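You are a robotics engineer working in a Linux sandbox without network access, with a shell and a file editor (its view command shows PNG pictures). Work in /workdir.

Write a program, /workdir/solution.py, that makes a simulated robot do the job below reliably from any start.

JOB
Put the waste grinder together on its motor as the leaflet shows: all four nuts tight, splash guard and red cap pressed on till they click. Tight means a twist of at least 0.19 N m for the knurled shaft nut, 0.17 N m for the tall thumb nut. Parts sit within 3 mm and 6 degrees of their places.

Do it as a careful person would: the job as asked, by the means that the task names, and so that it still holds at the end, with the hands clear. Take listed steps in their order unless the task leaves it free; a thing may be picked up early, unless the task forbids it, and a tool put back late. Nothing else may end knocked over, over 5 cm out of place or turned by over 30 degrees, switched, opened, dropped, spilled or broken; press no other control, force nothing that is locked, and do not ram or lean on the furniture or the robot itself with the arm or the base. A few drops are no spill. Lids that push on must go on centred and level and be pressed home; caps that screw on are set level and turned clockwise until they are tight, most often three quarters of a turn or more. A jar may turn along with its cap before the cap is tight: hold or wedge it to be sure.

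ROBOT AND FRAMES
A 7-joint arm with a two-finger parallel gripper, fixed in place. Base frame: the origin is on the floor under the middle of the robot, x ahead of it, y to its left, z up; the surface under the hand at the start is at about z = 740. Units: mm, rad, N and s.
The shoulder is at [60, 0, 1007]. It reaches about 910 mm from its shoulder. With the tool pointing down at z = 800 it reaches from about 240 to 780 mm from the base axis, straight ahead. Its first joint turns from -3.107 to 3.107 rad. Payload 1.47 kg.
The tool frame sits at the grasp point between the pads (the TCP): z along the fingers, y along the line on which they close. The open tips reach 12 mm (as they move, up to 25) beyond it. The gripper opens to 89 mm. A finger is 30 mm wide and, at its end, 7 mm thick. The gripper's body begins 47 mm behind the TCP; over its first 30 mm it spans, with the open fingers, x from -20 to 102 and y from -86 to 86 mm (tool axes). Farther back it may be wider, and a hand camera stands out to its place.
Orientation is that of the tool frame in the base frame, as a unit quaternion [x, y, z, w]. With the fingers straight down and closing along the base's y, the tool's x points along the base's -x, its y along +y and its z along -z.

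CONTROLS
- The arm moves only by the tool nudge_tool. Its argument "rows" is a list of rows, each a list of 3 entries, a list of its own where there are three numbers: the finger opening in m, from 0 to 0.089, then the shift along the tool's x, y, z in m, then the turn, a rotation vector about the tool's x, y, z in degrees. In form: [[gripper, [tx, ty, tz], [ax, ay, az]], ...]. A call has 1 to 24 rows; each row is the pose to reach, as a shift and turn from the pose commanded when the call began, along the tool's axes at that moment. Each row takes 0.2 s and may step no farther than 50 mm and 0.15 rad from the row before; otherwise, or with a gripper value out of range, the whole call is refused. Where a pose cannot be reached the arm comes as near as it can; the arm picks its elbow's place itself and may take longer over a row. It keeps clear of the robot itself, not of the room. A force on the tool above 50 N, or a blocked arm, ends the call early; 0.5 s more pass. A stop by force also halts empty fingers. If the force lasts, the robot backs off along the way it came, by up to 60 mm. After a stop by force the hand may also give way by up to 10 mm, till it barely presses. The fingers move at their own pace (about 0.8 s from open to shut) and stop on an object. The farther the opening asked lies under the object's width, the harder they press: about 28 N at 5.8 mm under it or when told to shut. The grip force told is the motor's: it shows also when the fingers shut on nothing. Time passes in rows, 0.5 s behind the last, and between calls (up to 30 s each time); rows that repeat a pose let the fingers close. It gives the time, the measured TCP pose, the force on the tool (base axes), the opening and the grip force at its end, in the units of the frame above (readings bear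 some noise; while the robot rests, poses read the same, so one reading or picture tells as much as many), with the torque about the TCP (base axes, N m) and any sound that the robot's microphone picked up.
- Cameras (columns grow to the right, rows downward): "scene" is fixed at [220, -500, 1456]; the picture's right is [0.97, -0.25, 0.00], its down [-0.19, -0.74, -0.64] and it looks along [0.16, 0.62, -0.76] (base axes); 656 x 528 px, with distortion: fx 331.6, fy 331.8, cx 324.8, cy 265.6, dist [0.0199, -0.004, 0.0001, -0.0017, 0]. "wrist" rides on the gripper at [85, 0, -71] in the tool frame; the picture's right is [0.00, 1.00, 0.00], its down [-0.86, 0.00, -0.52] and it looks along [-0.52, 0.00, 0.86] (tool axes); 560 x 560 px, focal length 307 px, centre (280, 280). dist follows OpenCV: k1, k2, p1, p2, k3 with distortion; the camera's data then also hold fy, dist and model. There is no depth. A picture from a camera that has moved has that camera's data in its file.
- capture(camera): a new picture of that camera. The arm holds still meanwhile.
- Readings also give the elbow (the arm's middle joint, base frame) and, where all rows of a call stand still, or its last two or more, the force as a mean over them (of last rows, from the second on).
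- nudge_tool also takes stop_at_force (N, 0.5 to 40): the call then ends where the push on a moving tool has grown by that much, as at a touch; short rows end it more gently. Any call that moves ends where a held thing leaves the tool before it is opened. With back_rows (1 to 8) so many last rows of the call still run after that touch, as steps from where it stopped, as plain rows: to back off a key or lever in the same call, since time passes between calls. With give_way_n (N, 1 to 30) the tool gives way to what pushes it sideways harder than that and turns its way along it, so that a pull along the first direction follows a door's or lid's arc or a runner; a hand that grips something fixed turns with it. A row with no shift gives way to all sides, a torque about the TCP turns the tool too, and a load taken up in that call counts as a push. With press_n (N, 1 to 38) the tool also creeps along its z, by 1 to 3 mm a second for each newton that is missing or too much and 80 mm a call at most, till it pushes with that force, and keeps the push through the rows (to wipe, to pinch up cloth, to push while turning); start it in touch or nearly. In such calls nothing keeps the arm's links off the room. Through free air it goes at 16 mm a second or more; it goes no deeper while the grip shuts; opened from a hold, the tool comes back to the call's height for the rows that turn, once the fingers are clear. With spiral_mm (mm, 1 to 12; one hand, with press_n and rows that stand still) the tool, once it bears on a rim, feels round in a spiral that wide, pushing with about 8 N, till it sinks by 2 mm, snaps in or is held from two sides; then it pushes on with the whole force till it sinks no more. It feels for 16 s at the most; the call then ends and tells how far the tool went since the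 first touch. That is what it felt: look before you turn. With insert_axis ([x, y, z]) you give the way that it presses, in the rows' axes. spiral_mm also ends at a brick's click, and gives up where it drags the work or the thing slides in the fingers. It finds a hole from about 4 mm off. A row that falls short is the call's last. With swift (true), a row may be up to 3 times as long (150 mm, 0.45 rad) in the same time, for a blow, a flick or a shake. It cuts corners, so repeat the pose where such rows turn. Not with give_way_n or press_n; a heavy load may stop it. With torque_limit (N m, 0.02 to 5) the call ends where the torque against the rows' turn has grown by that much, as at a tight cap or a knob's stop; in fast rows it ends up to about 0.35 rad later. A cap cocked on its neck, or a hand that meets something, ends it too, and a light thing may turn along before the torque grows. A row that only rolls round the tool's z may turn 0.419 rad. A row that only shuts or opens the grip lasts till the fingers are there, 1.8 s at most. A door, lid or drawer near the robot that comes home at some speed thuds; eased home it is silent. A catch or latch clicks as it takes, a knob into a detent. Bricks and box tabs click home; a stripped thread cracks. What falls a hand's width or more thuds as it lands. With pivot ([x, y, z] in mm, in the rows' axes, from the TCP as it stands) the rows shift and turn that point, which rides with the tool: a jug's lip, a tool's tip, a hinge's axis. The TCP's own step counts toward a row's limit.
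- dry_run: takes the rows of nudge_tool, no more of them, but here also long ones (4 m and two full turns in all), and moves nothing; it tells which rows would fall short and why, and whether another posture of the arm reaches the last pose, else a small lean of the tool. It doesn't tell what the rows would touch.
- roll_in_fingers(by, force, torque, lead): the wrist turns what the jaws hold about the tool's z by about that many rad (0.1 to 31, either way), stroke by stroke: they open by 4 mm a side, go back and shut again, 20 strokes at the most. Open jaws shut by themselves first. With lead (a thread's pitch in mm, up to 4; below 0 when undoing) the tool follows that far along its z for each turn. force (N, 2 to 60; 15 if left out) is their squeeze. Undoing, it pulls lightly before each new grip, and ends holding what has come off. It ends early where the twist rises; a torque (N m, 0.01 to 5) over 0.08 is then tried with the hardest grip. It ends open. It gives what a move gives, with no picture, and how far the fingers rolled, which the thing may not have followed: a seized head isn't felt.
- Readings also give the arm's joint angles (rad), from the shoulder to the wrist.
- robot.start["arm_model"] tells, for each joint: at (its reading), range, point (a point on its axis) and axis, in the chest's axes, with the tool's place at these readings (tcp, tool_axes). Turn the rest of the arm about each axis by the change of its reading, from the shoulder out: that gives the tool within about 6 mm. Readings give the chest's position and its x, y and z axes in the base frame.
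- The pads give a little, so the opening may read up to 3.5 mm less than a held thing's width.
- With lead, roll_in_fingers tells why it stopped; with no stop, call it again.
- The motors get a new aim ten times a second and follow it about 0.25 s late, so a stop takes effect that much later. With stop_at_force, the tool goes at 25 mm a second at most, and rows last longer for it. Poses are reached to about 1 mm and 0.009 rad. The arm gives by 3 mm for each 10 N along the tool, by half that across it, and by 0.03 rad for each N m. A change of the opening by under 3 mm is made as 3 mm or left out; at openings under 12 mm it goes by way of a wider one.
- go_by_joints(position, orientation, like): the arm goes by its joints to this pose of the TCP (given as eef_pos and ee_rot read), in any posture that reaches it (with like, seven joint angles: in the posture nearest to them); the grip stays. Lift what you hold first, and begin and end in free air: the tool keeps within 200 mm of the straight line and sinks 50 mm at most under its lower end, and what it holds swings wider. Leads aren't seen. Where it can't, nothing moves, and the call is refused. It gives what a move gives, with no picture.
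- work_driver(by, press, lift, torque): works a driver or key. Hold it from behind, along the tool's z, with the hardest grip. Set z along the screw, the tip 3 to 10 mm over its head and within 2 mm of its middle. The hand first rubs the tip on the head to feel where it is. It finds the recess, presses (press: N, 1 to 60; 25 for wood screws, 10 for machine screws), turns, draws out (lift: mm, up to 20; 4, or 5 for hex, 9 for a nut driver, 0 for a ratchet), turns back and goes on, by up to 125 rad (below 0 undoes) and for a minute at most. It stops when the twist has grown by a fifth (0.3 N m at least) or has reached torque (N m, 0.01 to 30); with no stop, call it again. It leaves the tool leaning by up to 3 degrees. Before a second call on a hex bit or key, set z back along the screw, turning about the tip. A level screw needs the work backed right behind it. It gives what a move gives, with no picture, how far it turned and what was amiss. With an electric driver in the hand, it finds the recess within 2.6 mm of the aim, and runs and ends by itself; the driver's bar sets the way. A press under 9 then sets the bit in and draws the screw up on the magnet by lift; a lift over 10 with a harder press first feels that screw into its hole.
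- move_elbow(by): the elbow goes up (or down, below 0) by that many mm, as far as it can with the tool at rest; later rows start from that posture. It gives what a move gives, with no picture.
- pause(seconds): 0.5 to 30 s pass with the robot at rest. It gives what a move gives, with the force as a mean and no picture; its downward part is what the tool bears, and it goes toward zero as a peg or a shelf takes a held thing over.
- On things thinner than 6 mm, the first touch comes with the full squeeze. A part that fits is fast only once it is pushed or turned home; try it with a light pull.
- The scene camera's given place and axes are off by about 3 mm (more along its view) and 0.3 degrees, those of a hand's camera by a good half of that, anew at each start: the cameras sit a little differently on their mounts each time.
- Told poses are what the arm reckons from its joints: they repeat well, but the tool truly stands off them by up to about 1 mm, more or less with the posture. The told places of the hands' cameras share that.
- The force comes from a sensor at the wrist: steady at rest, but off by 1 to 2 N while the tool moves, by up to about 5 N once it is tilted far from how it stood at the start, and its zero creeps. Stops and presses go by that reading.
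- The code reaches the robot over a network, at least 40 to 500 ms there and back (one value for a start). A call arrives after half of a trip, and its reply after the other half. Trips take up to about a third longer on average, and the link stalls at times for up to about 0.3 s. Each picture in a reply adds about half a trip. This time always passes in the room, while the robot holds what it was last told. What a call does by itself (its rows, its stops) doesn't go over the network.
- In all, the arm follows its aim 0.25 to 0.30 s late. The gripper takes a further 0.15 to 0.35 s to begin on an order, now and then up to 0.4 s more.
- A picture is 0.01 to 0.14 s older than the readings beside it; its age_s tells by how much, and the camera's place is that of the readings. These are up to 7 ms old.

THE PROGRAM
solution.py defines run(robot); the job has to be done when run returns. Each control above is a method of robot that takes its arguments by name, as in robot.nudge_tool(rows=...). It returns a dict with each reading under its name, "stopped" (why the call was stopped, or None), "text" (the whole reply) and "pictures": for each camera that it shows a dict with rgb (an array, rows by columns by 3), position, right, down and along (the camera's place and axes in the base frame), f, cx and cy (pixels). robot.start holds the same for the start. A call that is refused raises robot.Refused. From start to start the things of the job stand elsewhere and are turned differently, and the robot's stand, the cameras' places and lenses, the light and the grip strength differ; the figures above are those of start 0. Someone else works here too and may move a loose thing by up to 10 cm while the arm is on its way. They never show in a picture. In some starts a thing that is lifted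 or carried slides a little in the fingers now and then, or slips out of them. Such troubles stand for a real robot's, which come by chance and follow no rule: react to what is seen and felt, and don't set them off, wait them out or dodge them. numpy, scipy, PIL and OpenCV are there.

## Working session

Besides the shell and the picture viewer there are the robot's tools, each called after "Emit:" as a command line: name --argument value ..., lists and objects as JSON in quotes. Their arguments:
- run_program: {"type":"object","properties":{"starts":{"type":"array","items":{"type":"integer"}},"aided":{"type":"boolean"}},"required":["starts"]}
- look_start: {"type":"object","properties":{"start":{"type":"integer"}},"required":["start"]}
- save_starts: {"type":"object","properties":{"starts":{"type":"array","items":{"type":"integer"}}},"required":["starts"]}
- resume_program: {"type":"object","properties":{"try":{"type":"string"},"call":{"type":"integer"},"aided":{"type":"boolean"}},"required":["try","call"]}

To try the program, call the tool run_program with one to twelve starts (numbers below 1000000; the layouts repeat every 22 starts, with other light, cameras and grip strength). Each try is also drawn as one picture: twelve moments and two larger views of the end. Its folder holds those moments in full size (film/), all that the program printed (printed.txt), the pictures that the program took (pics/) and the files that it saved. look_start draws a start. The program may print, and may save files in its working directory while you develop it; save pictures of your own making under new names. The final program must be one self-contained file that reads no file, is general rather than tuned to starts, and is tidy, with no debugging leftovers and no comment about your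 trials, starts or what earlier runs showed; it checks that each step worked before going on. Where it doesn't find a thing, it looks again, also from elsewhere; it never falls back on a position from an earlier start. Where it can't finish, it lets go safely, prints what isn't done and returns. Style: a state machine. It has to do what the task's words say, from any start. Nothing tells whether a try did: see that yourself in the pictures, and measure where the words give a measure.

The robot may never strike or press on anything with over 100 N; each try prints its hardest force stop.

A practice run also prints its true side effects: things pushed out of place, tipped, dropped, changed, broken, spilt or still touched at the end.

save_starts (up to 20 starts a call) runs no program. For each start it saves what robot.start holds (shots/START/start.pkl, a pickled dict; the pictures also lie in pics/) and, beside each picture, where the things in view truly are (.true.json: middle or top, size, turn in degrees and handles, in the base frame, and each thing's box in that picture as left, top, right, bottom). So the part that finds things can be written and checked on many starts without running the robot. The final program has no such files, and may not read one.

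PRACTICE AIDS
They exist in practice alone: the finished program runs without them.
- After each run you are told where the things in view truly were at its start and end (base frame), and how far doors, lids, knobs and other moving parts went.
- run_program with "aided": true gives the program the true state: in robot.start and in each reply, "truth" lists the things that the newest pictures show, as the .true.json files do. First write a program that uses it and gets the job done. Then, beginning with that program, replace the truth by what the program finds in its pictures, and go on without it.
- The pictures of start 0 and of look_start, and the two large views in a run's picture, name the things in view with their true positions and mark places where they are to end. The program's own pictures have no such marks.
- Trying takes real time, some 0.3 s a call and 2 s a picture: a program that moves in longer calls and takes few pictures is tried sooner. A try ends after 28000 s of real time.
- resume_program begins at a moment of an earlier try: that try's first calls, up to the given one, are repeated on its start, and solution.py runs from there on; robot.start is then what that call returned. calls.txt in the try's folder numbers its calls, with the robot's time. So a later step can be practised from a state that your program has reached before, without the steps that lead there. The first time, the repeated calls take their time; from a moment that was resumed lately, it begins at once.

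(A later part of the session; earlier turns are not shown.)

```bash
cd /workdir; cat src/40_arm.py src/50_plan.py
```

```text
# ---------------------------------------------------------------- the arm's shape and reach

SHOULDER = np.array([60.0, 0.0, 1007.0])
UPPER_ARM, FOREARM, HAND = (52.5, 0.0, 293.0), (-77.5, 0.0, 342.5), (-76.0, 0.0, 246.8)
JOINT_LIMITS = np.array([[-3.0, -1.95, -3.0, 0.0, -2.9, -1.6, -3.15], [3.0, 2.0, 3.0, 3.1, 2.9, 3.05, 3.15]])
JOINT_STRIDES = np.array([0.05, 0.055, 0.1, 0.07, 0.1, 0.1, 0.13])
STRETCH, FAR = 645.0, 40.0
COLUMN = Tube(100, 0, 1090, 0, SHOULDER[0])


def chain(joints):
    """Elbow, wrist and tool poses for joint angles."""
    q = np.moveaxis(joints, -1, 0)
    elbow = shift(*SHOULDER) @ rz(q[0]) @ ry(q[1]) @ rz(q[2]) @ shift(*UPPER_ARM)
    wrist = elbow @ ry(q[3]) @ shift(*FOREARM)
    return elbow, wrist, wrist @ rz(q[4]) @ ry(q[5]) @ shift(*HAND) @ rz(q[6] + math.pi)


def posture(tools):
    """Elbow-up joint angles for tool poses, the wrist's place from the shoulder, and whether they work."""
    upper, fore = np.linalg.norm(UPPER_ARM), np.linalg.norm(FOREARM)
    upper_skew, fore_skew = math.atan2(UPPER_ARM[0], UPPER_ARM[2]), math.atan2(FOREARM[0], FOREARM[2])
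    target, axis = tools[..., :3, 3] - SHOULDER, tools[..., :3, 2]
    inward = -target * [1, 1, 0]
    side = unit(inward - axis * (inward * axis).sum(-1, keepdims=True))
    for _ in range(14):
        wrist = target - HAND[2] * axis - HAND[0] * side
        q1 = np.arctan2(wrist[..., 1], wrist[..., 0])
        bend = np.arccos(np.clip(((wrist ** 2).sum(-1) - upper ** 2 - fore ** 2) / (2 * upper * fore), -1, 1))
        q2 = (np.arctan2(np.hypot(wrist[..., 0], wrist[..., 1]), wrist[..., 2]) - upper_skew
              - np.arctan2(fore * np.sin(bend), upper + fore * np.cos(bend)))
        q4 = bend + upper_skew - fore_skew
        forearm = rz(q1) @ ry(q2 + q4)
        rest = np.swapaxes(forearm[..., :3, :3], -1, -2) @ tools[..., :3, :3]
        q5 = np.arctan2(rest[..., 1, 2], rest[..., 0, 2])
        q6 = np.arccos(np.clip(rest[..., 2, 2], -1, 1))
        side = unit(side + (forearm @ rz(q5) @ ry(q6))[..., :3, 0])
    q7 = np.arctan2(-rest[..., 2, 1], rest[..., 2, 0])
    joints = np.stack([q1, q2, 0 * q1, q4, q5, q6, q7], -1)
    good = np.all((joints > JOINT_LIMITS[0]) & (joints < JOINT_LIMITS[1]), -1) & (q6 > 0.3) & (np.abs(q5) < 1.9)
    good &= np.linalg.norm(wrist, axis=-1) < STRETCH + 0.5
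    good &= np.linalg.norm(chain(joints)[2][..., :3, 3] - tools[..., :3, 3], axis=-1) < 2
    return joints, wrist, good


def drawn_in(tools):
    """The poses, shifted toward the shoulder as far as they are out of reach."""
    tools = np.array(tools)
    for _ in range(2):
        wrist = posture(tools)[1]
        spare = np.hypot(wrist[..., 0], wrist[..., 1]) - np.sqrt(np.maximum(STRETCH ** 2 - wrist[..., 2] ** 2, 0))
        tools[..., :3, 3] -= unit(wrist * [1, 1, 0]) * np.maximum(spare, 0)[..., None]
    return tools


def raised(tools, heights, slant=False):
    """Poses within reach at heights over tool poses.

    With `slant` they first back off along the fingers, and then swing that way round the shoulder.
    """
    back = np.minimum(1.5 * np.asarray(heights), 22) * slant
    tools = shift(z=heights + back * tools[..., 2, 2]) @ tools @ shift(z=-back)
    side = np.sign(np.cross(tools[..., :3, 3] - SHOULDER, tools[..., :3, 2])[..., 2])
    return drawn_in(turned(tools, SHOULDER, slant * side * np.clip(np.subtract(heights, 12), 0, 40) / 700))


def hand_balls(opening):
    """Balls (x, y, z, radius) that stand for the fingers, the gripper and its camera, in the tool frame."""
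    tip, balls = tip_reach(opening), []
    for side in (1, -1):
        for back in (0, 4, 9, 16, 25, 35, 46):
            faces = opening / 2 + np.array([0, 7 + 0.43 * back])
            balls += [(x, side * y, tip - back, 0) for x in (-15, -7.5, 0, 7.5, 15) for y in faces]
        for length, skew in ((53, -0.3), (53, -0.05), (49, 0.2), (48, 0.45), (32, 0.45)):
            angle = knuckle_angle(opening) + skew
            balls += [(x, side * (35 + length * math.sin(angle)), length * math.cos(angle) - 91, 11) for x in (-9, 0, 9)]
        balls += [(x, side * 33, z, 24) for x, z in ((0, -68), (-6, -90), (6, -90), (-14, -118), (14, -118))]
        balls += [(-44, side * 12, z, 20) for z in (-108, -130)] + [(-56, side * y, -100, 10) for y in (8, 22)]
    balls += [(0, 0, -68, 24), (0, 0, -95, 32), (91, 0, -81, 25), (66, 0, -96, 14), (44, 0, -108, 14)]
    balls += [(0, 0, z, 47) for z in (-150, -180, -210, -245)]
    return np.array(balls, float)


def clearances(tools, joints, balls, obstacles):
    """For each pose, the room that the hand and the forearm leave to the table and to each obstacle."""
    elbow, wrist, _ = chain(joints)
    ends = [elbow[..., :3, 3], wrist[..., :3, 3], tools[..., :3, 3] - HAND[2] * tools[..., :3, 2]]
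    links = np.stack([a + (b - a) * t for a, b in zip(ends, ends[1:]) for t in (0, 0.25, 0.5, 0.75)], -2)
    hand = apply(tools, balls[:, :3])
    points = np.concatenate([hand, links], -2)
    radii = np.broadcast_to(np.r_[balls[:, 3], [72.0] * 4, [58.0] * 4], points.shape[:-1])
    rooms = [(points[..., 2] - TABLE - radii).min(-1), (COLUMN.distance(hand) - balls[:, 3]).min(-1)]
    for thing in obstacles:
        middle, size = thing.bounds
        near = ((points - middle) ** 2).sum(-1) < (radii + size + FAR) ** 2
        gaps = np.full(near.shape, FAR)
        gaps[near] = thing.distance(points[near]) - radii[near]
        rooms.append(gaps.min(-1))
    return np.stack(rooms, -1)


# ---------------------------------------------------------------- the arm's controls

def line(start, end, stride=45.0, swing=0.14):
    """Evenly spaced poses on the straight way from `start` (left out) to `end`."""
    step = untwist(inv(start) @ end)
    count = max(1, math.ceil(np.linalg.norm(step[:3]) / stride), math.ceil(np.linalg.norm(step[3:]) / swing))
    return [start @ twist(step * k / count) for k in range(1, count + 1)]


class Arm:
    """Turns absolute poses into the robot's relative rows; keeps the readings and the commanded pose."""

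    def __init__(self, robot):
        self.robot = robot
        self.jaw = 89.0
        self.mount = np.eye(4)
        self.clicks = 0
        self.read(robot.start)
        self.aim = self.pose

    def read(self, reply):
        self.pose = shift(*reply["eef_pos"])
        self.pose[:3, :3] = Rotation.from_quat(reply["ee_rot"]).as_matrix()
        self.force, self.moment = np.array(reply["contact_force"]), np.array(reply["moment"])
        self.opening, self.joints = reply["opening"], np.array(reply["joint angles"])
        self.squeeze, self.stopped = reply["grasp_force"], reply["stopped"]
        heard = str(reply.get("heard"))
        self.clicks += ("snap" in heard or "click" in heard) - ("pop" in heard)

    def follow(self, poses, jaw=None, **options):
        """Goes through the poses, a row each; returns why it stopped early, or None."""
        self.jaw = self.jaw if jaw is None else float(np.clip(jaw, 0, 89))
        for first in range(0, len(poses), 20):
            batch = poses[first:first + 20]
            steps = [untwist(inv(self.aim) @ pose) for pose in batch]
            rows = [[self.jaw / 1000, (s[:3] / 1000).tolist(), np.degrees(s[3:]).tolist()] for s in steps]
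            self.read(self.robot.nudge_tool(rows=rows, **options))
            self.aim = self.pose if self.stopped or "press_n" in options else batch[-1]
            if self.stopped:
                break
        return self.stopped

    def move(self, pose, stride=45.0, **options):
        return self.follow(line(self.aim, pose, stride), **options)

    def rise(self, height, **options):
        return self.move(shift(z=height) @ self.aim, **options)

    def set_jaw(self, opening):
        self.follow([self.aim], jaw=opening)

    def trace(self, marks, **options):
        """Goes in straight lines from mark to mark."""
        return self.follow([pose for a, b in zip([self.aim, *marks], marks) for pose in line(a, b)], **options)

    def swing(self, pose, gently=False):
        """Goes by the joints to a pose in the elbow-up posture; by rows if `gently`, or if the robot finds no way."""
        joints, turn = posture(pose)[0], Rotation.from_matrix(pose[:3, :3])
        if gently:
            self.glide(pose, joints)
        if not gently or not self.stopped and np.abs(self.joints - joints).max() > 0.3:
            try:
                self.read(self.robot.go_by_joints(
                    position=pose[:3, 3].tolist(), orientation=turn.as_quat().tolist(), like=joints.tolist()))
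            except self.robot.Refused:
                self.glide(pose, joints)
        self.aim = self.pose if self.stopped else pose
        if self.stopped:
            raise Trouble(f"stopped on the way: {self.stopped}")

    def glide(self, pose, joints):
        """Goes slowly to a pose, on the way that the joints would take."""
        count = 1 + int(np.linalg.norm((joints - self.joints) / JOINT_STRIDES))
        marks = [*chain(np.linspace(self.joints, joints, count + 1)[1:])[2][:-1], pose]
        for first in range(0, count, 16):
            if self.trace(marks[first:first + 16]) or self.raise_elbow():
                break

    def raise_elbow(self):
        """Rows let the elbow wander off to a side, where the forearm could meet things."""
        if abs(self.joints[2]) > 0.2:
            self.read(self.robot.move_elbow(by=300))
        return self.stopped

    def picture(self):
        view = View(self.robot.capture(camera="wrist")["pictures"]["wrist"], self.opening)
        view.correct(self.mount)
        return view


# ---------------------------------------------------------------- planning grips

@dataclass
class Hold:
    """How a kind is gripped: the pads meet it at `level`, `aside` from its axis, and reach `bite` lower.

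    The fingers come down `gap` wider than its `width`, rolled by `roll` round its axis, plumb or on a `slant`,
    and go to the opening `shut`. It stays true in them if they lean by `lean` at most; it may be `play` narrower.
    """
    width: float
    level: float
    bite: float
    gap: float = 16.0
    aside: float = 0.0
    shut: float = 0.0
    roll: float = 0.0
    slant: bool = False
    lean: float = 1.0
    play: float = 4.0
    cost: float = 0.0


HOLDS = {
    "seal": Hold(29, 5.5, 3.5, shut=25.5), "spacer": Hold(22, 6, 4), "plate": Hold(26, 11.5, 5, 12),
    "lug": Hold(16, 6.5, 4.5, 14), "shaft nut": Hold(25.6, 10, 6), "ring": Hold(5, 39, 13, 17, 54.5, lean=0.15),
    "hopper": Hold(79, 75, 6.5, 10), "thumb nut": Hold(25, 48, 5), "guard": Hold(29, 9, 6, 14, 30.5),
    "cap": Hold(22, 12, 6.5),
}
LYING_HOLDS = [Hold(25, 46.8, 9.5)] + [Hold(25, 46.8, 5, 11, roll=roll) for roll in (0, 0.26, -0.26)]
BY_SHANK = Hold(14, 24, 4.5, cost=4)
LUG_BY_ENDS = Hold(24.6, 6.5, 4.5, 14, 4.3, cost=3)
LUG_ANYHOW = Hold(26, 6.5, 4.5, 16, play=14, cost=10)
GUARD_PRESS = Hold(70, 14.7, 0.01, 0)
LEANS = np.radians([0, 8, -8, 16, -16, 23, -23, 30, -30, 38])
ALL_LEANS = np.radians(np.arange(-46, 61, 2))
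RISES = np.array([0, 8, 17, 27, 40, 55, 75, 100, 125, 150, 175, 200, 230])
RELEASE_GAP = 10.0
COSTLY = 32.0


def ways_to_hold(thing, thorough):
    """Each hold for the thing, with the headings and side steps at which it applies."""
    hold, along, across = HOLDS[thing.kind], thing.heading + circle(2), thing.heading + TURN / 4
    if thing.lying:
        return [(hold, along, [0]) for hold in LYING_HOLDS + [BY_SHANK] * thorough]
    if thing.kind == "lug":
        ways = [(hold, along, [0]), (LUG_BY_ENDS, [across], [-LUG_BY_ENDS.aside]),
                (LUG_BY_ENDS, [across + math.pi], [LUG_BY_ENDS.aside])]
        return ways + [(LUG_ANYHOW, circle(36), [-3, 0, 3])] * thorough
    if thorough:
        return [(replace(hold, gap=10, slant=slant, cost=3 * slant), circle(180), {hold.aside, -hold.aside})
                for slant in (False, True)]
    return [(hold, thing.heading + circle(24), {hold.aside, -hold.aside})]


def grips(thing, hold, headings, asides, leans):
    """Tool poses that take the thing, upright or leaning on a corner of the pads."""
    heading, lean, aside = (each.ravel() for each in np.meshgrid(headings, leans, list(asides)))
    slope, side = np.tan(np.abs(lean)) + 1e-9, np.where(lean < 0, -1, 1)
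    behind = (np.minimum(30 * np.cos(lean), hold.bite / slope) - hold.bite * slope) / 2
    corner = shift(*(thing.pose @ shift(z=hold.level))[:3, 3]) @ rz(heading) @ shift(-side * behind, aside, -hold.bite)
    tools = corner @ facing(0, lean) @ shift(15 * side, 0, -tip_reach(hold.width))
    return thing.pose @ rz(hold.roll) @ inv(thing.pose) @ tools


def distrust(tools, mishaps):
    """The cost of being like the tool poses at which something went wrong."""
    cost = np.zeros(tools.shape[:-2])
    for mishap in mishaps:
        step = inv(mishap) @ tools
        near = np.linalg.norm(step[..., :3, 3], axis=-1) < 30
        cost += 6 * near * step[..., 1, 1] ** 20 * (1 + step[..., 2, 2] ** 60)
    return cost


def effort(tools, opening, obstacles, straight, sweep=0.0, slant=False):
    """The cost of coming down to each tool pose: infinite where the arm can't, more where it leans or is cramped.

    The last `straight` mm must be plumb, and there must be room to turn by `sweep` either way.
    """
    shape, tools = tools.shape[:-2], tools.reshape(-1, 4, 4)
    _, first, back = np.unique(np.round(tools[:, :3] * [20, 20, 20, 1]).reshape(-1, 12) + 0.0, True, True, axis=0)
    tools, balls = tools[first], hand_balls(opening)
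    joints, wrist, good = posture(tools)
    good &= posture(shift(z=straight) @ tools)[2] & (tools[:, 2, 2] < -0.1)
    lean, roll = np.arccos(np.clip(-tools[:, 2, 2], -1, 1)), np.abs(joints[:, 6])
    stretch = np.exp((np.minimum(np.linalg.norm(wrist, axis=-1), 700) - STRETCH) / 12)
    strain = 4 * lean + stretch + 0.3 * joints[:, 4] ** 2 + 0.1 * roll ** 2 + 6 * (roll > 2.98)
    rough, cost = np.full((2, len(tools)), np.inf)
    rough[good] = strain[good] + cramp(clearances(tools[good], joints[good], balls, obstacles))
    best = np.argsort(rough)[:min(500, np.isfinite(rough).sum())]
    ways = raised(tools[best, None], RISES, slant)
    for angle in (sweep, -sweep) if sweep else ():
        ways = np.concatenate([ways, turned(tools[best], (tools[best] @ shift(z=20))[:, :3, 3], angle)[:, None]], 1)
    way_joints, _, reached = posture(ways)
    smooth = reached.all(1) & np.all(np.abs(way_joints - joints[best, None]) < 1.5, (1, 2))
    cost[best] = np.where(smooth, strain[best] + cramp(clearances(ways, way_joints, balls, obstacles).min(1)), np.inf)
    return cost[back.ravel()].reshape(shape)


def cramp(rooms):
    """The cost of leaving so little room to the obstacles; the first of them is the table."""
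    return np.where(rooms.min(-1) > 1, (8 * np.exp(-np.maximum(rooms[..., 1:], 0) / 4)).sum(-1), np.inf)


# ---------------------------------------------------------------- the leaflet

@dataclass
class Step:
    """A kind's seats in the frame of what it goes `on`; it comes down plumb from `drop` mm above them.

    It first bears `proud` mm over its seat, and is left to rest, screwed to a `twist` (N m) or pressed till it clicks.
    """
    kind: str
    on: str
    seats: np.ndarray
    drop: float
    proud: float = 0.0
    twist: float = 0.0
    clicks: bool = False


ANY_TURN = rz(circle(24))
PLATE_LEAD = 0.05  # The shaft nut takes the plate along a little as it gets tight.
LEAFLET = [
    Step("seal", "motor", shift(z=FLOOR) @ ANY_TURN, 55),
    Step("spacer", "motor", shift(z=112) @ ANY_TURN, 45),
    Step("plate", "motor", shift(z=122) @ rz(TURN / 4 + PLATE_LEAD + circle(2)), 35),
    *[Step("lug", "plate", rz([side]) @ shift(PIN_CIRCLE, 0, 3), 22) for side in circle(2)],
    Step("shaft nut", "motor", shift(z=138) @ ANY_TURN, 22, 7.5, twist=0.19),
    Step("ring", "motor", shift(z=FLOOR) @ ANY_TURN, 55),
    Step("hopper", "motor", shift(z=[RIM]), 48),
    *[Step("thumb nut", "motor", shift(x, y, 120) @ ANY_TURN, 27, 7.5, twist=0.17) for x, y in STUDS],
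    Step("guard", "hopper", shift(z=72.6) @ ANY_TURN, 20, 1.0, clicks=True),
    Step("cap", "hopper", shift(-INLET_CIRCLE, 0, 58.7) @ ANY_TURN, 22, 1.3, clicks=True),
]
STAND_UP = Step("thumb nut", "holder", (PEGS[:, None] @ ANY_TURN).reshape(-1, 4, 4), 24)


@dataclass
class Move:
    """A part's way from where it is to a goal."""
    thing: Thing
    step: Step
    hold: Hold
    tool: np.ndarray
    goal: np.ndarray
    cost: float


def cheapest(moves):
    return min(filter(None, moves), key=lambda move: move.cost, default=None)


def plan_move(thing, step, goals, obstacles, mishaps, extras=0.0):
    """The cheapest grip and goal, of goals that cost `extras` more; None if no grip serves both ends."""
    moves, aside = [], step.on == "table"
    for hold, headings, asides in ways_to_hold(thing, aside):
        tools = grips(thing, hold, headings, asides, ALL_LEANS if aside else LEANS[np.abs(LEANS) < hold.lean])
        taking = effort(tools, hold.width + hold.gap, obstacles + [thing], 15, slant=hold.slant)
        taking += distrust(tools, mishaps) + hold.cost
        best = [k for k in np.argsort(taking)[:24 if aside else None] if np.isfinite(taking[k])]
        if best:
            ends = goals[None] @ inv(thing.pose) @ tools[best, None]
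            putting = effort(ends, min(hold.width + RELEASE_GAP, 89), obstacles, step.drop, 0.4 * bool(step.twist))
            costs = taking[best, None] + putting + distrust(ends, mishaps) + extras
            grip, goal = np.unravel_index(costs.argmin(), costs.shape)
            moves.append(Move(thing, step, hold, tools[best[grip]], goals[goal], costs[grip, goal]))
    return cheapest(move for move in moves if move.cost < COSTLY)


def free_places(thing, bench, obstacles, heading):
    """Roomy places on the table within easy reach, in all turns, and how far each is turned from `heading`."""
    size = thing.bounds[1]
    spots = bench @ shift(*(each.ravel() for each in np.meshgrid(np.arange(size - 225, 130, 15), np.arange(-320, 260, 15))))
    points = spots[:, :3, 3]
    room = np.min([other.distance(points + [0, 0, 6]) for other in obstacles], 0) - size
    merit = (np.minimum(room, 40) + 0.3 * np.minimum(np.linalg.norm(points - bench[:3, 3], axis=1), 190)
             - 0.08 * np.abs(np.linalg.norm((points - SHOULDER)[:, :2], axis=1) - 480))
    chosen = [k for k in np.argsort(-merit) if room[k] > 8][:24:6]
    turns = circle(24)
    goals = shift(*points[chosen].T)[:, None] @ rz(heading + turns) @ LOOKS[thing.kind].rest
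    askew = np.abs(wrap(turns)) * (thing.lying or thing.kind not in ROUND)
    return goals.reshape(-1, 4, 4), (4 * askew - 0.1 * merit[chosen, None]).ravel()
```

```bash
cd /workdir; cat src/60_hand.py src/70_look.py
```

```text
# ---------------------------------------------------------------- moving about

WAY_MARKS = 17


def drawn_back(tool):
    """The pose, nearer to the shoulder and higher."""
    out = (tool[:3, 3] - SHOULDER) * [1, 1, 0]
    step = unit(out) * (400 - np.linalg.norm(out)) + [0, 0, max(1070 - tool[2, 3], 0)]
    return shift(*step) @ tool


class Mover:
    """Moves the hand, and what it holds, clear of the things that are known."""

    def __init__(self, robot):
        self.arm = Arm(robot)
        self.loose, self.built, self.room = [], [], []
        self.held, self.slant = None, False

    @property
    def obstacles(self):
        return self.loose + self.built + self.room

    def carried(self):
        """The held part, in the base frame."""
        return replace(self.held, pose=self.arm.pose @ self.held.pose)

    def balls(self):
        load = self.held.skin if self.held else np.zeros((0, 3))
        return np.vstack([hand_balls(self.arm.opening), np.c_[load, np.zeros(len(load))]])

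    def headroom(self, tool):
        """How far the tool must rise to pass over everything."""
        balls = self.balls()
        sky = max([TABLE + SHAFT_TOP] + [thing.skin[:, 2].max() for thing in self.built]) + 30
        return max(sky - (apply(tool, balls[:, :3])[:, 2] - balls[:, 3]).min(), 0)

    def climb(self, tool, start, end, **options):
        """Goes up or down over a tool pose, from one height over it to another."""
        heights = np.linspace(start, end, 2 + int(abs(end - start) / 25))
        return self.arm.trace(raised(tool, heights[1:], self.slant), **options)

    def lift(self):
        for _ in range(3):
            height = self.headroom(self.arm.aim)
            if height < 3 or not self.climb(self.arm.aim, 0, height):
                return
            if self.held:
                break
        raise Trouble(f"stopped while lifting: {self.arm.stopped}")

    def room_on(self, route):
        """How much room a way by the joints leaves, up to what is enough."""
        marks = [self.arm.joints, *posture(np.array(route))[0]]
        joints = np.vstack([np.linspace(a, b, 25) for a, b in zip(marks, marks[1:])])
        rooms = clearances(chain(joints)[2], joints, self.balls(), self.obstacles).min(1)
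        return min(rooms.min(), 12, rooms[0] - 1, rooms[-1] - 1)

    def travel(self, pose):
        """Lifts the hand and takes it to a pose in free air."""
        self.lift()
        self.slant = False
        first, last = drawn_back(self.arm.aim), drawn_back(pose)
        for mark in max([pose], [first, pose], [last, pose], [first, last, pose], key=self.room_on):
            joints = np.array([posture(self.arm.aim)[0], posture(mark)[0]])
            legs = 1 + int(abs(joints[1, 0] - joints[0, 0]) / 0.9)
            for leg in [*chain(np.linspace(*joints, legs + 1)[1:-1])[2], mark]:
                self.arm.swing(leg, gently=bool(self.held))

    def arrive(self, tool, height, slant=False):
        """Takes the hand over a tool pose, no lower than `height`; returns how high over it the hand is."""
        height = max(height, self.headroom(tool))
        self.travel(raised(tool, height, slant))
        self.slant = slant
        return height

    def low_way(self, height, end):
        """The level way toward a pose at a height over the hand, as far as there is room on it and above it."""
        balls, start = self.balls(), raised(self.arm.aim, height, self.slant)
        way = chain(np.linspace(*posture(np.array([start, end]))[0], WAY_MARKS))[2]
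        lows = (apply(way, balls[:, :3])[..., 2] - balls[:, 3]).min(1)
        way = shift(z=lows[0] - lows) @ way
        above = raised(way[:, None], RISES)
        joints, _, good = posture(above)
        good &= clearances(above, joints, balls, self.obstacles).min(-1) > 12
        return way[:np.argmin(np.r_[good.all(1) & posture(way)[2], False])]

    def convey(self, tool, height):
        """Like `arrive`, but keeps the held part low over the table for as much of the way as it can."""
        if self.carried().skin[:, 2].min() < TABLE + 20:
            ways = {low: self.low_way(low, raised(tool, height)) for low in (30, 50, 70)}
            low = max(ways, key=lambda low: len(ways[low]) - low / 25 + 9 * (len(ways[low]) == WAY_MARKS))
            if len(ways[low]) > 2:
                if self.climb(self.arm.aim, 0, low):
                    raise Trouble(f"stopped while lifting: {self.arm.stopped}")
                self.slant = False
                for mark in ways[low][:0:-4][::-1]:
                    self.arm.swing(mark, gently=True)
                if len(ways[low]) == WAY_MARKS:
                    return max(self.arm.aim[2, 3] - tool[2, 3], height)
        return self.arrive(tool, height)


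# ---------------------------------------------------------------- looking round

LOOKOUTS = np.array([(-220, -140), (-80, -360), (-80, -300), (0, -220), (0, -60),
                     (-160, 20), (-160, 220), (-80, 220), (0, 220)])
FOUND, GONE = 0.43, 0.24


def outward(point):
    return math.atan2(point[1] - SHOULDER[1], point[0] - SHOULDER[0])


def moved_by(before, after):
    """The farthest that any point of a thing has moved."""
    return np.linalg.norm(after.skin - before.skin, axis=1).max()


class Looker(Mover):
    """Finds the bench and keeps track of the things on it."""

    def __init__(self, robot):
        super().__init__(robot)
        self.bench, self.rounds, self.strays = None, 0, []
        self.built = [Thing("motor", shift(z=TABLE))]

    @property
    def motor(self):
        return self.built[0]

    def place_motor(self, pose):
        """Takes note of where the motor is, with all that is on it."""
        change = pose @ inv(self.motor.pose)
        for thing in self.built:
            thing.pose = change @ thing.pose

    def others(self, thing):
        return [other for other in self.obstacles if other is not thing]

    def lacking(self, kind):
        return STOCK[kind] - sum(thing.kind == kind for thing in self.loose + self.built)

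    def draw_in(self):
        """Brings the hand over the robot's foot, where no wall is; returns that place."""
        home = shift(*SHOULDER) @ rz(outward(self.arm.pose[:3, 3])) @ shift(180, 0, 230)
        self.arm.move(shift(*(home - self.arm.pose)[:3, 3]) @ self.arm.pose)
        return home

    def spot_motor(self, home):
        """Looks outward for the motor; tells whether it shows."""
        def in_reach(thing):
            return 250 < apart(thing.pose, shift(*SHOULDER)) < 850

        found = []
        for heading in (2.85, 2.2, -2.2, -2.85):
            self.arm.swing(home @ facing(heading))
            found += candidates([self.arm.picture()], "motor", (home @ shift(300))[:3, 3], 520, 4, allowed=in_reach)
        found = [each for each in found if each.seen > 300 and each.score > FOUND]
        if found:
            self.place_motor(max(found, key=lambda each: each.score).pose)
        return bool(found)

    def measure_motor(self):
        """Measures the motor from three sides, and with it how the camera sits; tells whether that worked."""
        rough = self.motor.pose
        over = drawn_in(shift(*rough[:2, 3], TABLE + 205) @ facing(outward(rough[:3, 3])))
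        views = []
        for roll in (-2.1, 0, 2.1):
            self.travel(over @ rz(roll))
            views.append(self.arm.picture())
        motor, mount = gauge_motor(views, rough)
        if motor.score > FOUND:
            self.place_motor(motor.pose)
            self.arm.mount = mount
        return motor.score > FOUND

    def look_down(self, x, y):
        """A picture from high over a place in the bench frame."""
        place = self.bench @ shift(x, y)
        out = max(apart(place, shift(*SHOULDER)), 380)
        eye = shift(*SHOULDER[:2], TABLE + 390) @ rz(outward(place[:3, 3])) @ shift(out)
        tool = eye @ facing(0, 0.54)
        self.travel(drawn_in(shift(*(eye - tool @ CAMERA)[:3, 3]) @ tool))
        return self.arm.picture()

    def look_round(self):
        """Pictures of the whole bench, each time from other places."""
        aside = min(self.rounds, 1) * 45 * np.array([math.cos(2.4 * self.rounds), math.sin(2.4 * self.rounds)])
        self.rounds += 1
        return [self.look_down(x, min(y, LOOKOUTS[:, 1].max())) for x, y in LOOKOUTS + aside]

    def vacant(self, thing, mounted=False):
        """Whether the thing would lie on the bench, and not in a known one; if `mounted`, not in one of its kind."""
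        middle = thing.bounds[0][None]
        x, y, _ = apply(inv(self.bench), middle)[0]
        others = [other for other in self.loose + self.built if other.kind == thing.kind or not mounted]
        return -262 < x < 320 and -385 < y < 330 and all(
            other.distance(middle)[0] > 4.5 * (other.kind == "thumb nut") for other in others)

    def discover(self, views, middle, reach):
        """Adds what is lacking and shows in the views: on the table, on a peg or where a stray part was to go."""
        known = list(self.loose)
        for kind in filter(self.lacking, STOCK):
            found = candidates(views, kind, middle, reach, self.lacking(kind) + 3, self.obstacles, self.vacant)
            if kind == "thumb nut":
                pegs = [peg for thing in self.loose if thing.kind == "holder" for peg in thing.pose @ PEGS]
                stood = [refit(Thing(kind, peg), views, self.obstacles, 3) for peg in pegs]
                found += [each for each in stood if painted(each, views)]
            strays = [refit(thing, views, self.obstacles) for thing in self.strays if thing.kind == kind]
            for thing in sorted(found + strays, key=lambda each: -each.score):
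                if self.lacking(kind) and thing.score > FOUND and self.vacant(thing, thing in strays):
                    self.loose.append(thing)
        for thing in self.loose:
            if thing.lying and thing not in known:
                thing.pose = refit(thing, views, self.others(thing)).pose

    def gone(self, thing, views):
        """Whether the views show the thing's place well, and the thing isn't there."""
        views = [view for view in views if view.sample(view.free, view.project(thing.skin)).mean() > 0.8]
        if not views:
            return False
        seen = refit(thing, views, self.others(thing))
        shown = seen.seen > 0.6 * sum(len(view.edges_of(seen)[0]) for view in views)
        return shown and (seen.score < GONE or np.linalg.norm(seen.bounds[0] - thing.bounds[0]) > 9)

    def refresh(self, views, middle, reach):
        """Forgets what is gone and finds what is lacking round a place; tells whether all has stayed as it was."""
        before = self.loose
        self.loose = [thing for thing in before
                      if np.abs(thing.bounds[0] - middle).max() > reach or not self.gone(thing, views)]
        self.discover(views, middle, reach)
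        return self.loose == before

    def follow_base(self, base, view):
        """Measures anew what a part goes on, unless it shows at a flat angle; returns how that has moved."""
        others = self.others(base) + ([self.carried()] if self.held else [])
        fits = [fit(base, [view], (3, 3, 0.03, 1e-4, 1e-4, 0.04), window, others) for window in (4, 10, 20)]
        if base.kind == "plate":
            fits.append(respin(fits[0], [view], others))
        seen = max(fits, key=lambda each: each.score)
        change = seen.pose @ inv(base.pose)
        if seen.seen < 60 or view.pose[2, 2] > -0.4:
            return np.eye(4)
        if base.kind in ("motor", "hopper"):
            if seen.score < FOUND or moved_by(base, seen) < 1.5:
                return np.eye(4)
            self.place_motor(change @ self.motor.pose)
        elif seen.score < GONE:
            raise Trouble(f"the {base.kind} is not where it was")
        else:
            base.pose = seen.pose
        return change

    def inspect(self, part):
        """The part as it shows on its seat; from higher up and turned if it doesn't show well."""
        def look():
            return fit(part, [self.arm.picture()], (2, 2, 0.03, 1e-4, 1e-4, 0.15), 6, self.obstacles)

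        seen = look()
        if seen.score < GONE + 0.08:
            roll = -math.copysign(1.6, self.arm.joints[6])
            self.arrive(self.arm.aim @ rz(roll), 20)
            seen = max(seen, look(), key=lambda each: each.score)
        return seen
```

```bash
cd /workdir; cat src/80_job.py
```

```text
# ---------------------------------------------------------------- handling a part

NEAR = 35.0
SPIRALS = [3, 5]
PITCH = 1.25


class Fitter(Looker):
    """Takes parts, and seats, screws and presses them."""

    def __init__(self, robot):
        super().__init__(robot)
        self.move = None

    def holding(self):
        return self.arm.squeeze > 2 and -self.move.hold.play < self.arm.opening - self.move.hold.width < 3

    def check_hold(self):
        if not self.holding():
            raise Trouble(f"the {self.move.thing.kind} is not in the fingers")

    def tool_for(self, pose):
        return pose @ inv(self.held.pose)

    def height_over(self, pose):
        return self.carried().pose[2, 3] - pose[2, 3]

    def feel_in(self, width):
        """Presses the part down and feels round with it, till it sinks."""
        down = -self.arm.aim[2, :3]
        self.arm.follow([self.arm.aim] * 2, press_n=12, spiral_mm=width, insert_axis=down.tolist())

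    def lower(self, touch, spirals, leeway=2.2):
        """Lowers the part till it bears at a pose, feeling round where it is held up; tells whether it got there.

        It may bear up to `leeway` early, as it does when it has slid in the fingers.
        """
        rest = self.arm.force[2]
        for _ in range(7):
            before = self.height_over(touch)
            met = self.arm.rise(-before - 5, stop_at_force=5) or self.arm.force[2] > rest + 2
            self.check_hold()
            stuck = before - self.height_over(touch) < 1
            if self.height_over(touch) < (leeway if stuck else 2.2):
                return bool(met)
            if stuck:
                if not spirals:
                    break
                self.feel_in(spirals[0])
                spirals = spirals[1:]
                self.arm.rise(1)
        return False

    def press(self):
        """Pushes down harder and harder; tells whether the part has clicked."""
        start, clicks, rest = self.arm.aim, self.arm.clicks, self.arm.force[2]
        for depth in np.arange(2, 44, 2):
            if self.arm.follow([shift(z=-depth) @ start]) or self.arm.clicks > clicks or self.arm.force[2] - rest > 35:
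                break
        self.arm.move(shift(z=self.arm.pose[2, 3] - start[2, 3]) @ start)
        return self.arm.clicks > clicks

    def let_go(self):
        """Opens the fingers and rises off the part."""
        self.arm.set_jaw(self.move.hold.width + RELEASE_GAP)
        self.held = None
        self.climb(self.arm.aim, 0, NEAR)


class Wrench:
    """Turns a held nut about its axis, stroke by stroke, and follows it down its thread."""

    def __init__(self, arm, nut, width, step, obstacles):
        self.arm, self.step, self.width, self.gap = arm, step, width, width + RELEASE_GAP
        self.tool, self.centre, self.stride = shift(z=-0.5) @ arm.aim, nut.pose[:3, 3], 0.135
        if tilt_of(self.tool) > math.pi - 0.02:
            self.tool, self.stride = shift(*self.tool[:3, 3]) @ facing(heading_of(self.tool)), 0.39
        self.angle = self.total = 0.0
        self.first, self.last = (self.swing_room(way, obstacles) for way in (-1, 1))
        self.rest_force, self.rest_moment = arm.force, arm.moment

    def swing_room(self, way, obstacles):
        """How far the hand can turn one way round the nut."""
        angles = way * np.linspace(0, 1.35, 11)
        tools = shift(z=[[0], [-self.step.proud]]) @ turned(self.tool, self.centre, angles)
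        joints, _, good = posture(tools)
        good &= (np.abs(joints[..., 6]) < 2.95) & (np.abs(joints - joints[:, :1]).max(-1) < 2)
        good &= clearances(tools, joints, hand_balls(self.gap), obstacles).min(-1) > 0.5
        return angles[max(np.argmin(np.r_[good.all(0), False]) - 1, 2)]

    def pose(self, angle, total):
        return shift(z=-min(PITCH * total / TURN, self.step.proud + 1)) @ turned(self.tool, self.centre, angle)

    def angles_to(self, end):
        return np.linspace(self.angle, end, 1 + math.ceil(abs(end - self.angle) / self.stride + 1e-6))[1:]

    def turn(self, end, **options):
        """Turns the nut till the hand is at an angle; tells whether it was stopped."""
        poses = [self.pose(angle, self.total + angle - self.angle) for angle in self.angles_to(end)]
        stopped = self.arm.follow(poses, **options)
        if stopped:
            end = -heading_of(self.arm.pose @ inv(self.tool))
        self.angle, self.total = end, self.total + end - self.angle
        return bool(stopped)

    def centre_up(self):
        """Shifts the axis of turning toward where the nut pulls the hand."""
        pull = (self.arm.pose - self.arm.aim)[:3, 3] + 0.15 * (self.arm.force - self.rest_force)
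        step = np.clip(0.5 * pull, -1.5, 1.5) * [1, 1, 0]
        self.centre, self.tool = self.centre + step, shift(*step) @ self.tool

    def twist(self):
        """The twist about the nut's axis."""
        lever = (self.arm.pose[:3, 3] - self.centre) / 1000
        return (self.arm.moment - self.rest_moment + np.cross(lever, self.arm.force - self.rest_force))[2]

    def regrip(self, end):
        """Takes the nut anew, with the hand at an angle."""
        self.arm.follow([self.pose(self.angle, self.total)], jaw=self.gap)
        self.arm.follow([self.pose(angle, self.total) for angle in self.angles_to(end)])
        self.angle, self.rest_force, self.rest_moment = end, self.arm.force, self.arm.moment
        self.arm.set_jaw(0)
        if abs(self.arm.opening - self.width) > 4:
            raise Trouble(f"the {self.step.kind} has come off")
        self.centre_up()

    def tighten(self):
        """Turns in small steps till the nut is well tight or the fingers slip on it; returns the twist."""
        self.regrip(self.first)
        twists = [0.0]
        while self.angle < self.last and twists[-1] < self.step.twist + 0.1 and min(twists[-8:]) < self.step.twist:
            self.turn(self.angle + 0.05)
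            twists.append(self.twist())
        return twists[-1]

    def run_home(self):
        """Screws the nut down and tells whether it has become tight; if not, it screws the nut off again."""
        self.arm.move(self.tool)
        thread, snags = self.step.proud / PITCH * TURN, 0
        while self.total < thread + 3 * TURN and snags < 4:
            if not self.turn(self.last, torque_limit=0.13):
                self.centre_up()
            elif self.total > 0.7 * thread and self.tighten() > self.step.twist:
                return True
            else:
                snags += 1
            self.regrip(self.first)
        for _ in range(math.ceil((min(self.total, thread + TURN) + 1) / (self.last - self.first))):
            self.regrip(self.last)
            self.turn(self.first)
        return False


# ---------------------------------------------------------------- the job

PATIENCE = 20


class Job(Fitter):
    """The state machine: each state returns the next one."""

    def __init__(self, robot):
        super().__init__(robot)
        self.todo, self.tries, self.mishaps = list(LEAFLET), 0, []
        self.located = self.surveyed = False

    def run(self):
        state = self.find_motor
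        while state:
            try:
                state = state()
            except (Trouble, self.arm.robot.Refused) as trouble:
                print(f"Trouble: {trouble}")
                self.tries += 1
                state = self.recover if self.tries <= PATIENCE else self.give_up

    def base(self, step):
        """The thing that the step's part goes on."""
        return next((thing for thing in self.built + self.loose if thing.kind == step.on), None)

    def find_motor(self):
        self.lift()
        home = self.draw_in()
        for turn in (0, 0.5, -0.5):
            if self.spot_motor(turned(home, SHOULDER, turn)) and self.measure_motor():
                if self.bench is None:
                    self.bench, self.room = self.motor.pose, [Thing("room", self.motor.pose)]
                self.located = True
                return self.survey
        raise Trouble("the motor is not to be seen")

    def survey(self):
        views = []
        for _ in range(2):
            views += self.look_round()
            if self.gone(self.motor, views):
                self.located = False
                raise Trouble("the motor is not where it was")
            if len(self.room) == 1:
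                leaflet = find_leaflet(views, self.bench)
                self.room += [leaflet, Thing("easel", leaflet.pose)]
            self.refresh(views, (self.bench @ shift(30, -30))[:3, 3], 440)
            if not any(map(self.lacking, STOCK)):
                break
        self.surveyed = True
        return self.plan

    def plan(self):
        if not self.todo:
            return self.finish
        self.tries += 1
        if self.tries > PATIENCE:
            return self.give_up
        if not self.surveyed and any(map(self.lacking, STOCK)):
            return self.survey
        step = self.todo[0]
        things = [thing for thing in self.loose if thing.kind == step.kind]
        upright = [thing for thing in things if not thing.lying]
        self.move = (cheapest(self.way_aside(thing) for thing in self.loose if thing.leaning)
                     or cheapest(self.way_to(thing, step) for thing in upright)
                     or cheapest(self.way_to(thing, STAND_UP) for thing in things if thing.lying)
                     or cheapest(map(self.way_aside, things))
                     or cheapest(self.way_aside(other) for thing in things for other in self.crowding(thing)))
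        if not self.move:
            self.loose, self.mishaps = [thing for thing in self.loose if thing not in things], []
            raise Trouble(f"no way to take the {step.kind}" if things else f"no {step.kind} is to be seen")
        return self.size_up if self.move.step is STAND_UP else self.approach

    def way_to(self, thing, step):
        """A move to one of the step's seats that is free."""
        base, others = self.base(step), self.others(thing)
        seats = [seat for seat in (base.pose @ step.seats if base else ())
                 if all(apart(seat, other.pose) > 8 for other in others if other.kind == thing.kind)]
        return plan_move(thing, step, np.array(seats), others, self.mishaps) if seats else None

    def way_aside(self, thing, without=None):
        """A move to a roomy place on the table, where the part can be taken as its step needs."""
        step = next(step for step in self.todo if step.kind == thing.kind)
        base = self.base(step) or self.motor
        heading = outward(thing.pose[:3, 3]) + math.pi if thing.lying else heading_of(base.pose @ step.seats[0])
        others = [other for other in self.others(thing) if other is not without]
        goals, extras = free_places(thing, self.bench, others, heading)
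        return plan_move(thing, Step(thing.kind, "table", goals, 20), goals, others, self.mishaps, extras)

    def crowding(self, thing):
        """The parts but for which the thing could be taken, or else those right beside it."""
        gaps = {other: other.distance(thing.skin).min() for other in self.loose
                if other is not thing and other.kind != "holder"}
        return ([other for other in gaps if gaps[other] < 80 and self.way_aside(thing, other)]
                or [other for other in gaps if gaps[other] < 25])

    def size_up(self):
        """Measures the holder from above, since the hand won't see it well with a nut held upright."""
        holder = self.base(STAND_UP)
        tool = drawn_in(shift(*holder.pose[:2, 3], TABLE + 110) @ facing(outward(holder.pose[:3, 3])))
        self.climb(tool, self.arrive(tool, 0), 0)
        self.move.goal = self.follow_base(holder, self.arm.picture()) @ self.move.goal
        return self.approach

    def approach(self):
        move, arm = self.move, self.arm
        arm.set_jaw(move.hold.width + move.hold.gap)
        height = self.arrive(move.tool, NEAR, move.hold.slant)
        views = [arm.picture()]
        self.surveyed = False
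        if not self.refresh(views, move.thing.bounds[0], 160):
            return self.plan
        if self.climb(move.tool, height, NEAR, stop_at_force=8):
            raise Trouble(f"something is in the way over the {move.thing.kind}")
        views.append(arm.picture())
        seen = refit(move.thing, views if move.thing.lying else views[1:], self.others(move.thing), 8)
        if seen.score < GONE or moved_by(move.thing, seen) > 12:
            self.loose.remove(move.thing)
            return self.plan
        off, move.tool = moved_by(move.thing, seen), seen.pose @ inv(move.thing.pose) @ move.tool
        move.thing.pose = seen.pose
        return self.grip if off < 5 else self.plan

    def grip(self):
        move, arm = self.move, self.arm
        self.climb(move.tool, NEAR, 15, stop_at_force=6) or arm.move(move.tool, stop_at_force=6)
        if arm.pose[2, 3] > move.tool[2, 3] + 2:
            raise Trouble(f"the fingers met something by the {move.thing.kind}")
        arm.set_jaw(move.hold.shut)
        self.check_hold()
        self.loose.remove(move.thing)
        pose = inv(arm.pose) @ move.thing.pose
        pose[1, 3] = (inv(move.tool) @ move.thing.pose)[1, 3]
        self.held = Thing(move.thing.kind, pose)
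        self.strays = [Thing(move.thing.kind, shift(z=move.step.proud) @ move.goal)]
        return self.carry

    def carry(self):
        move, arm = self.move, self.arm
        tool = self.tool_for(move.goal)
        height = self.convey(tool, move.step.drop)
        self.check_hold()
        if self.climb(tool, height, move.step.drop, stop_at_force=8):
            raise Trouble(f"the {move.thing.kind} met something on its way down")
        return self.align

    def align(self):
        move, arm = self.move, self.arm
        if self.base(move.step):
            move.goal = self.follow_base(self.base(move.step), arm.picture()) @ move.goal
        arm.move(shift(z=move.step.drop) @ self.tool_for(move.goal))
        self.check_hold()
        return self.seat

    def seat(self):
        step, clicks = self.move.step, self.arm.clicks
        spirals = [] if step.on == "table" else SPIRALS
        seated = self.lower(shift(z=step.proud) @ self.move.goal, spirals, 2.2 if step.twist else 6.5)
        if step.clicks and self.arm.clicks > clicks:
            return self.release
        if spirals and not seated:
            raise Trouble(f"the {step.kind} does not go onto its seat")
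        return self.screw if step.twist else self.push if step.clicks else self.release

    def screw(self):
        move = self.move
        if not Wrench(self.arm, self.carried(), move.hold.width, move.step, self.obstacles).run_home():
            raise Trouble(f"the {move.thing.kind} does not get tight")
        return self.release

    def push(self):
        move, arm = self.move, self.arm
        if move.hold.aside:
            self.let_go()
            lid = Thing(move.thing.kind, move.goal)
            tools = grips(lid, GUARD_PRESS, circle(24), [0], LEANS)
            tool = tools[effort(tools, GUARD_PRESS.width, self.obstacles, 15).argmin()]
            arm.set_jaw(GUARD_PRESS.width)
            self.climb(tool, self.arrive(tool, 15), 10)
            arm.move(shift(z=-3) @ tool, stop_at_force=5)
        if not self.press():
            raise Trouble(f"the {move.thing.kind} does not click")
        return self.release

    def release(self):
        if self.held:
            self.let_go()
        else:
            self.arm.rise(NEAR)
        return self.tick_off if self.move.step.twist or self.move.step.clicks else self.check

    def check(self):
        """Looks at a part that was left to rest; if it is askew, it will be set again."""
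        part = Thing(self.move.thing.kind, self.move.goal)
        seen = self.inspect(part)
        if seen.score < GONE:
            raise Trouble(f"the {part.kind} is not where it was put")
        askew = part.kind not in ROUND and abs(wrap(seen.heading - part.heading)) > 0.07
        if self.move.step is self.todo[0] and not (askew and self.tries < PATIENCE / 2):
            return self.tick_off
        self.loose.append(seen)
        self.move, self.strays = None, []
        return self.plan

    def tick_off(self):
        self.built.append(Thing(self.todo.pop(0).kind, self.move.goal))
        self.move, self.strays, self.mishaps, self.tries = None, [], [], 0
        return self.plan

    def recover(self):
        if self.held and self.holding():
            self.mishaps.append(self.tool_for(self.move.goal))
            self.put_back()
        elif self.move:
            self.mishaps.append(self.move.tool)
        self.held = self.move = None
        if self.arm.squeeze > 2:
            self.arm.set_jaw(self.arm.opening + RELEASE_GAP)
        return self.survey if self.located else self.find_motor

    def put_back(self):
        """Sets the held part down where it was taken."""
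        thing = self.move.thing
        tool = self.tool_for(thing.pose)
        self.climb(tool, self.arrive(tool, 20, self.move.hold.slant), 20, stop_at_force=8)
        self.arm.move(shift(z=3) @ tool, stop_at_force=5)
        self.lower(thing.pose, SPIRALS if thing.skin[:, 2].min() > TABLE + 5 else [])
        self.let_go()
        self.loose.append(thing)

    def give_up(self):
        for way in (self.recover, self.set_down, self.lift):
            try:
                way()
            except (Trouble, self.arm.robot.Refused) as trouble:
                print(f"Trouble: {trouble}")
        print("Not done: " + ", ".join(step.kind for step in self.todo))

    def set_down(self):
        """Lets a part that is still held down onto whatever is under it."""
        if self.held:
            self.arm.rise(TABLE - self.carried().skin[:, 2].min() - 3, stop_at_force=4)
            self.let_go()

    def finish(self):
        self.lift()
        print("The grinder is together.")


def run(robot):
    Job(robot).run()
```

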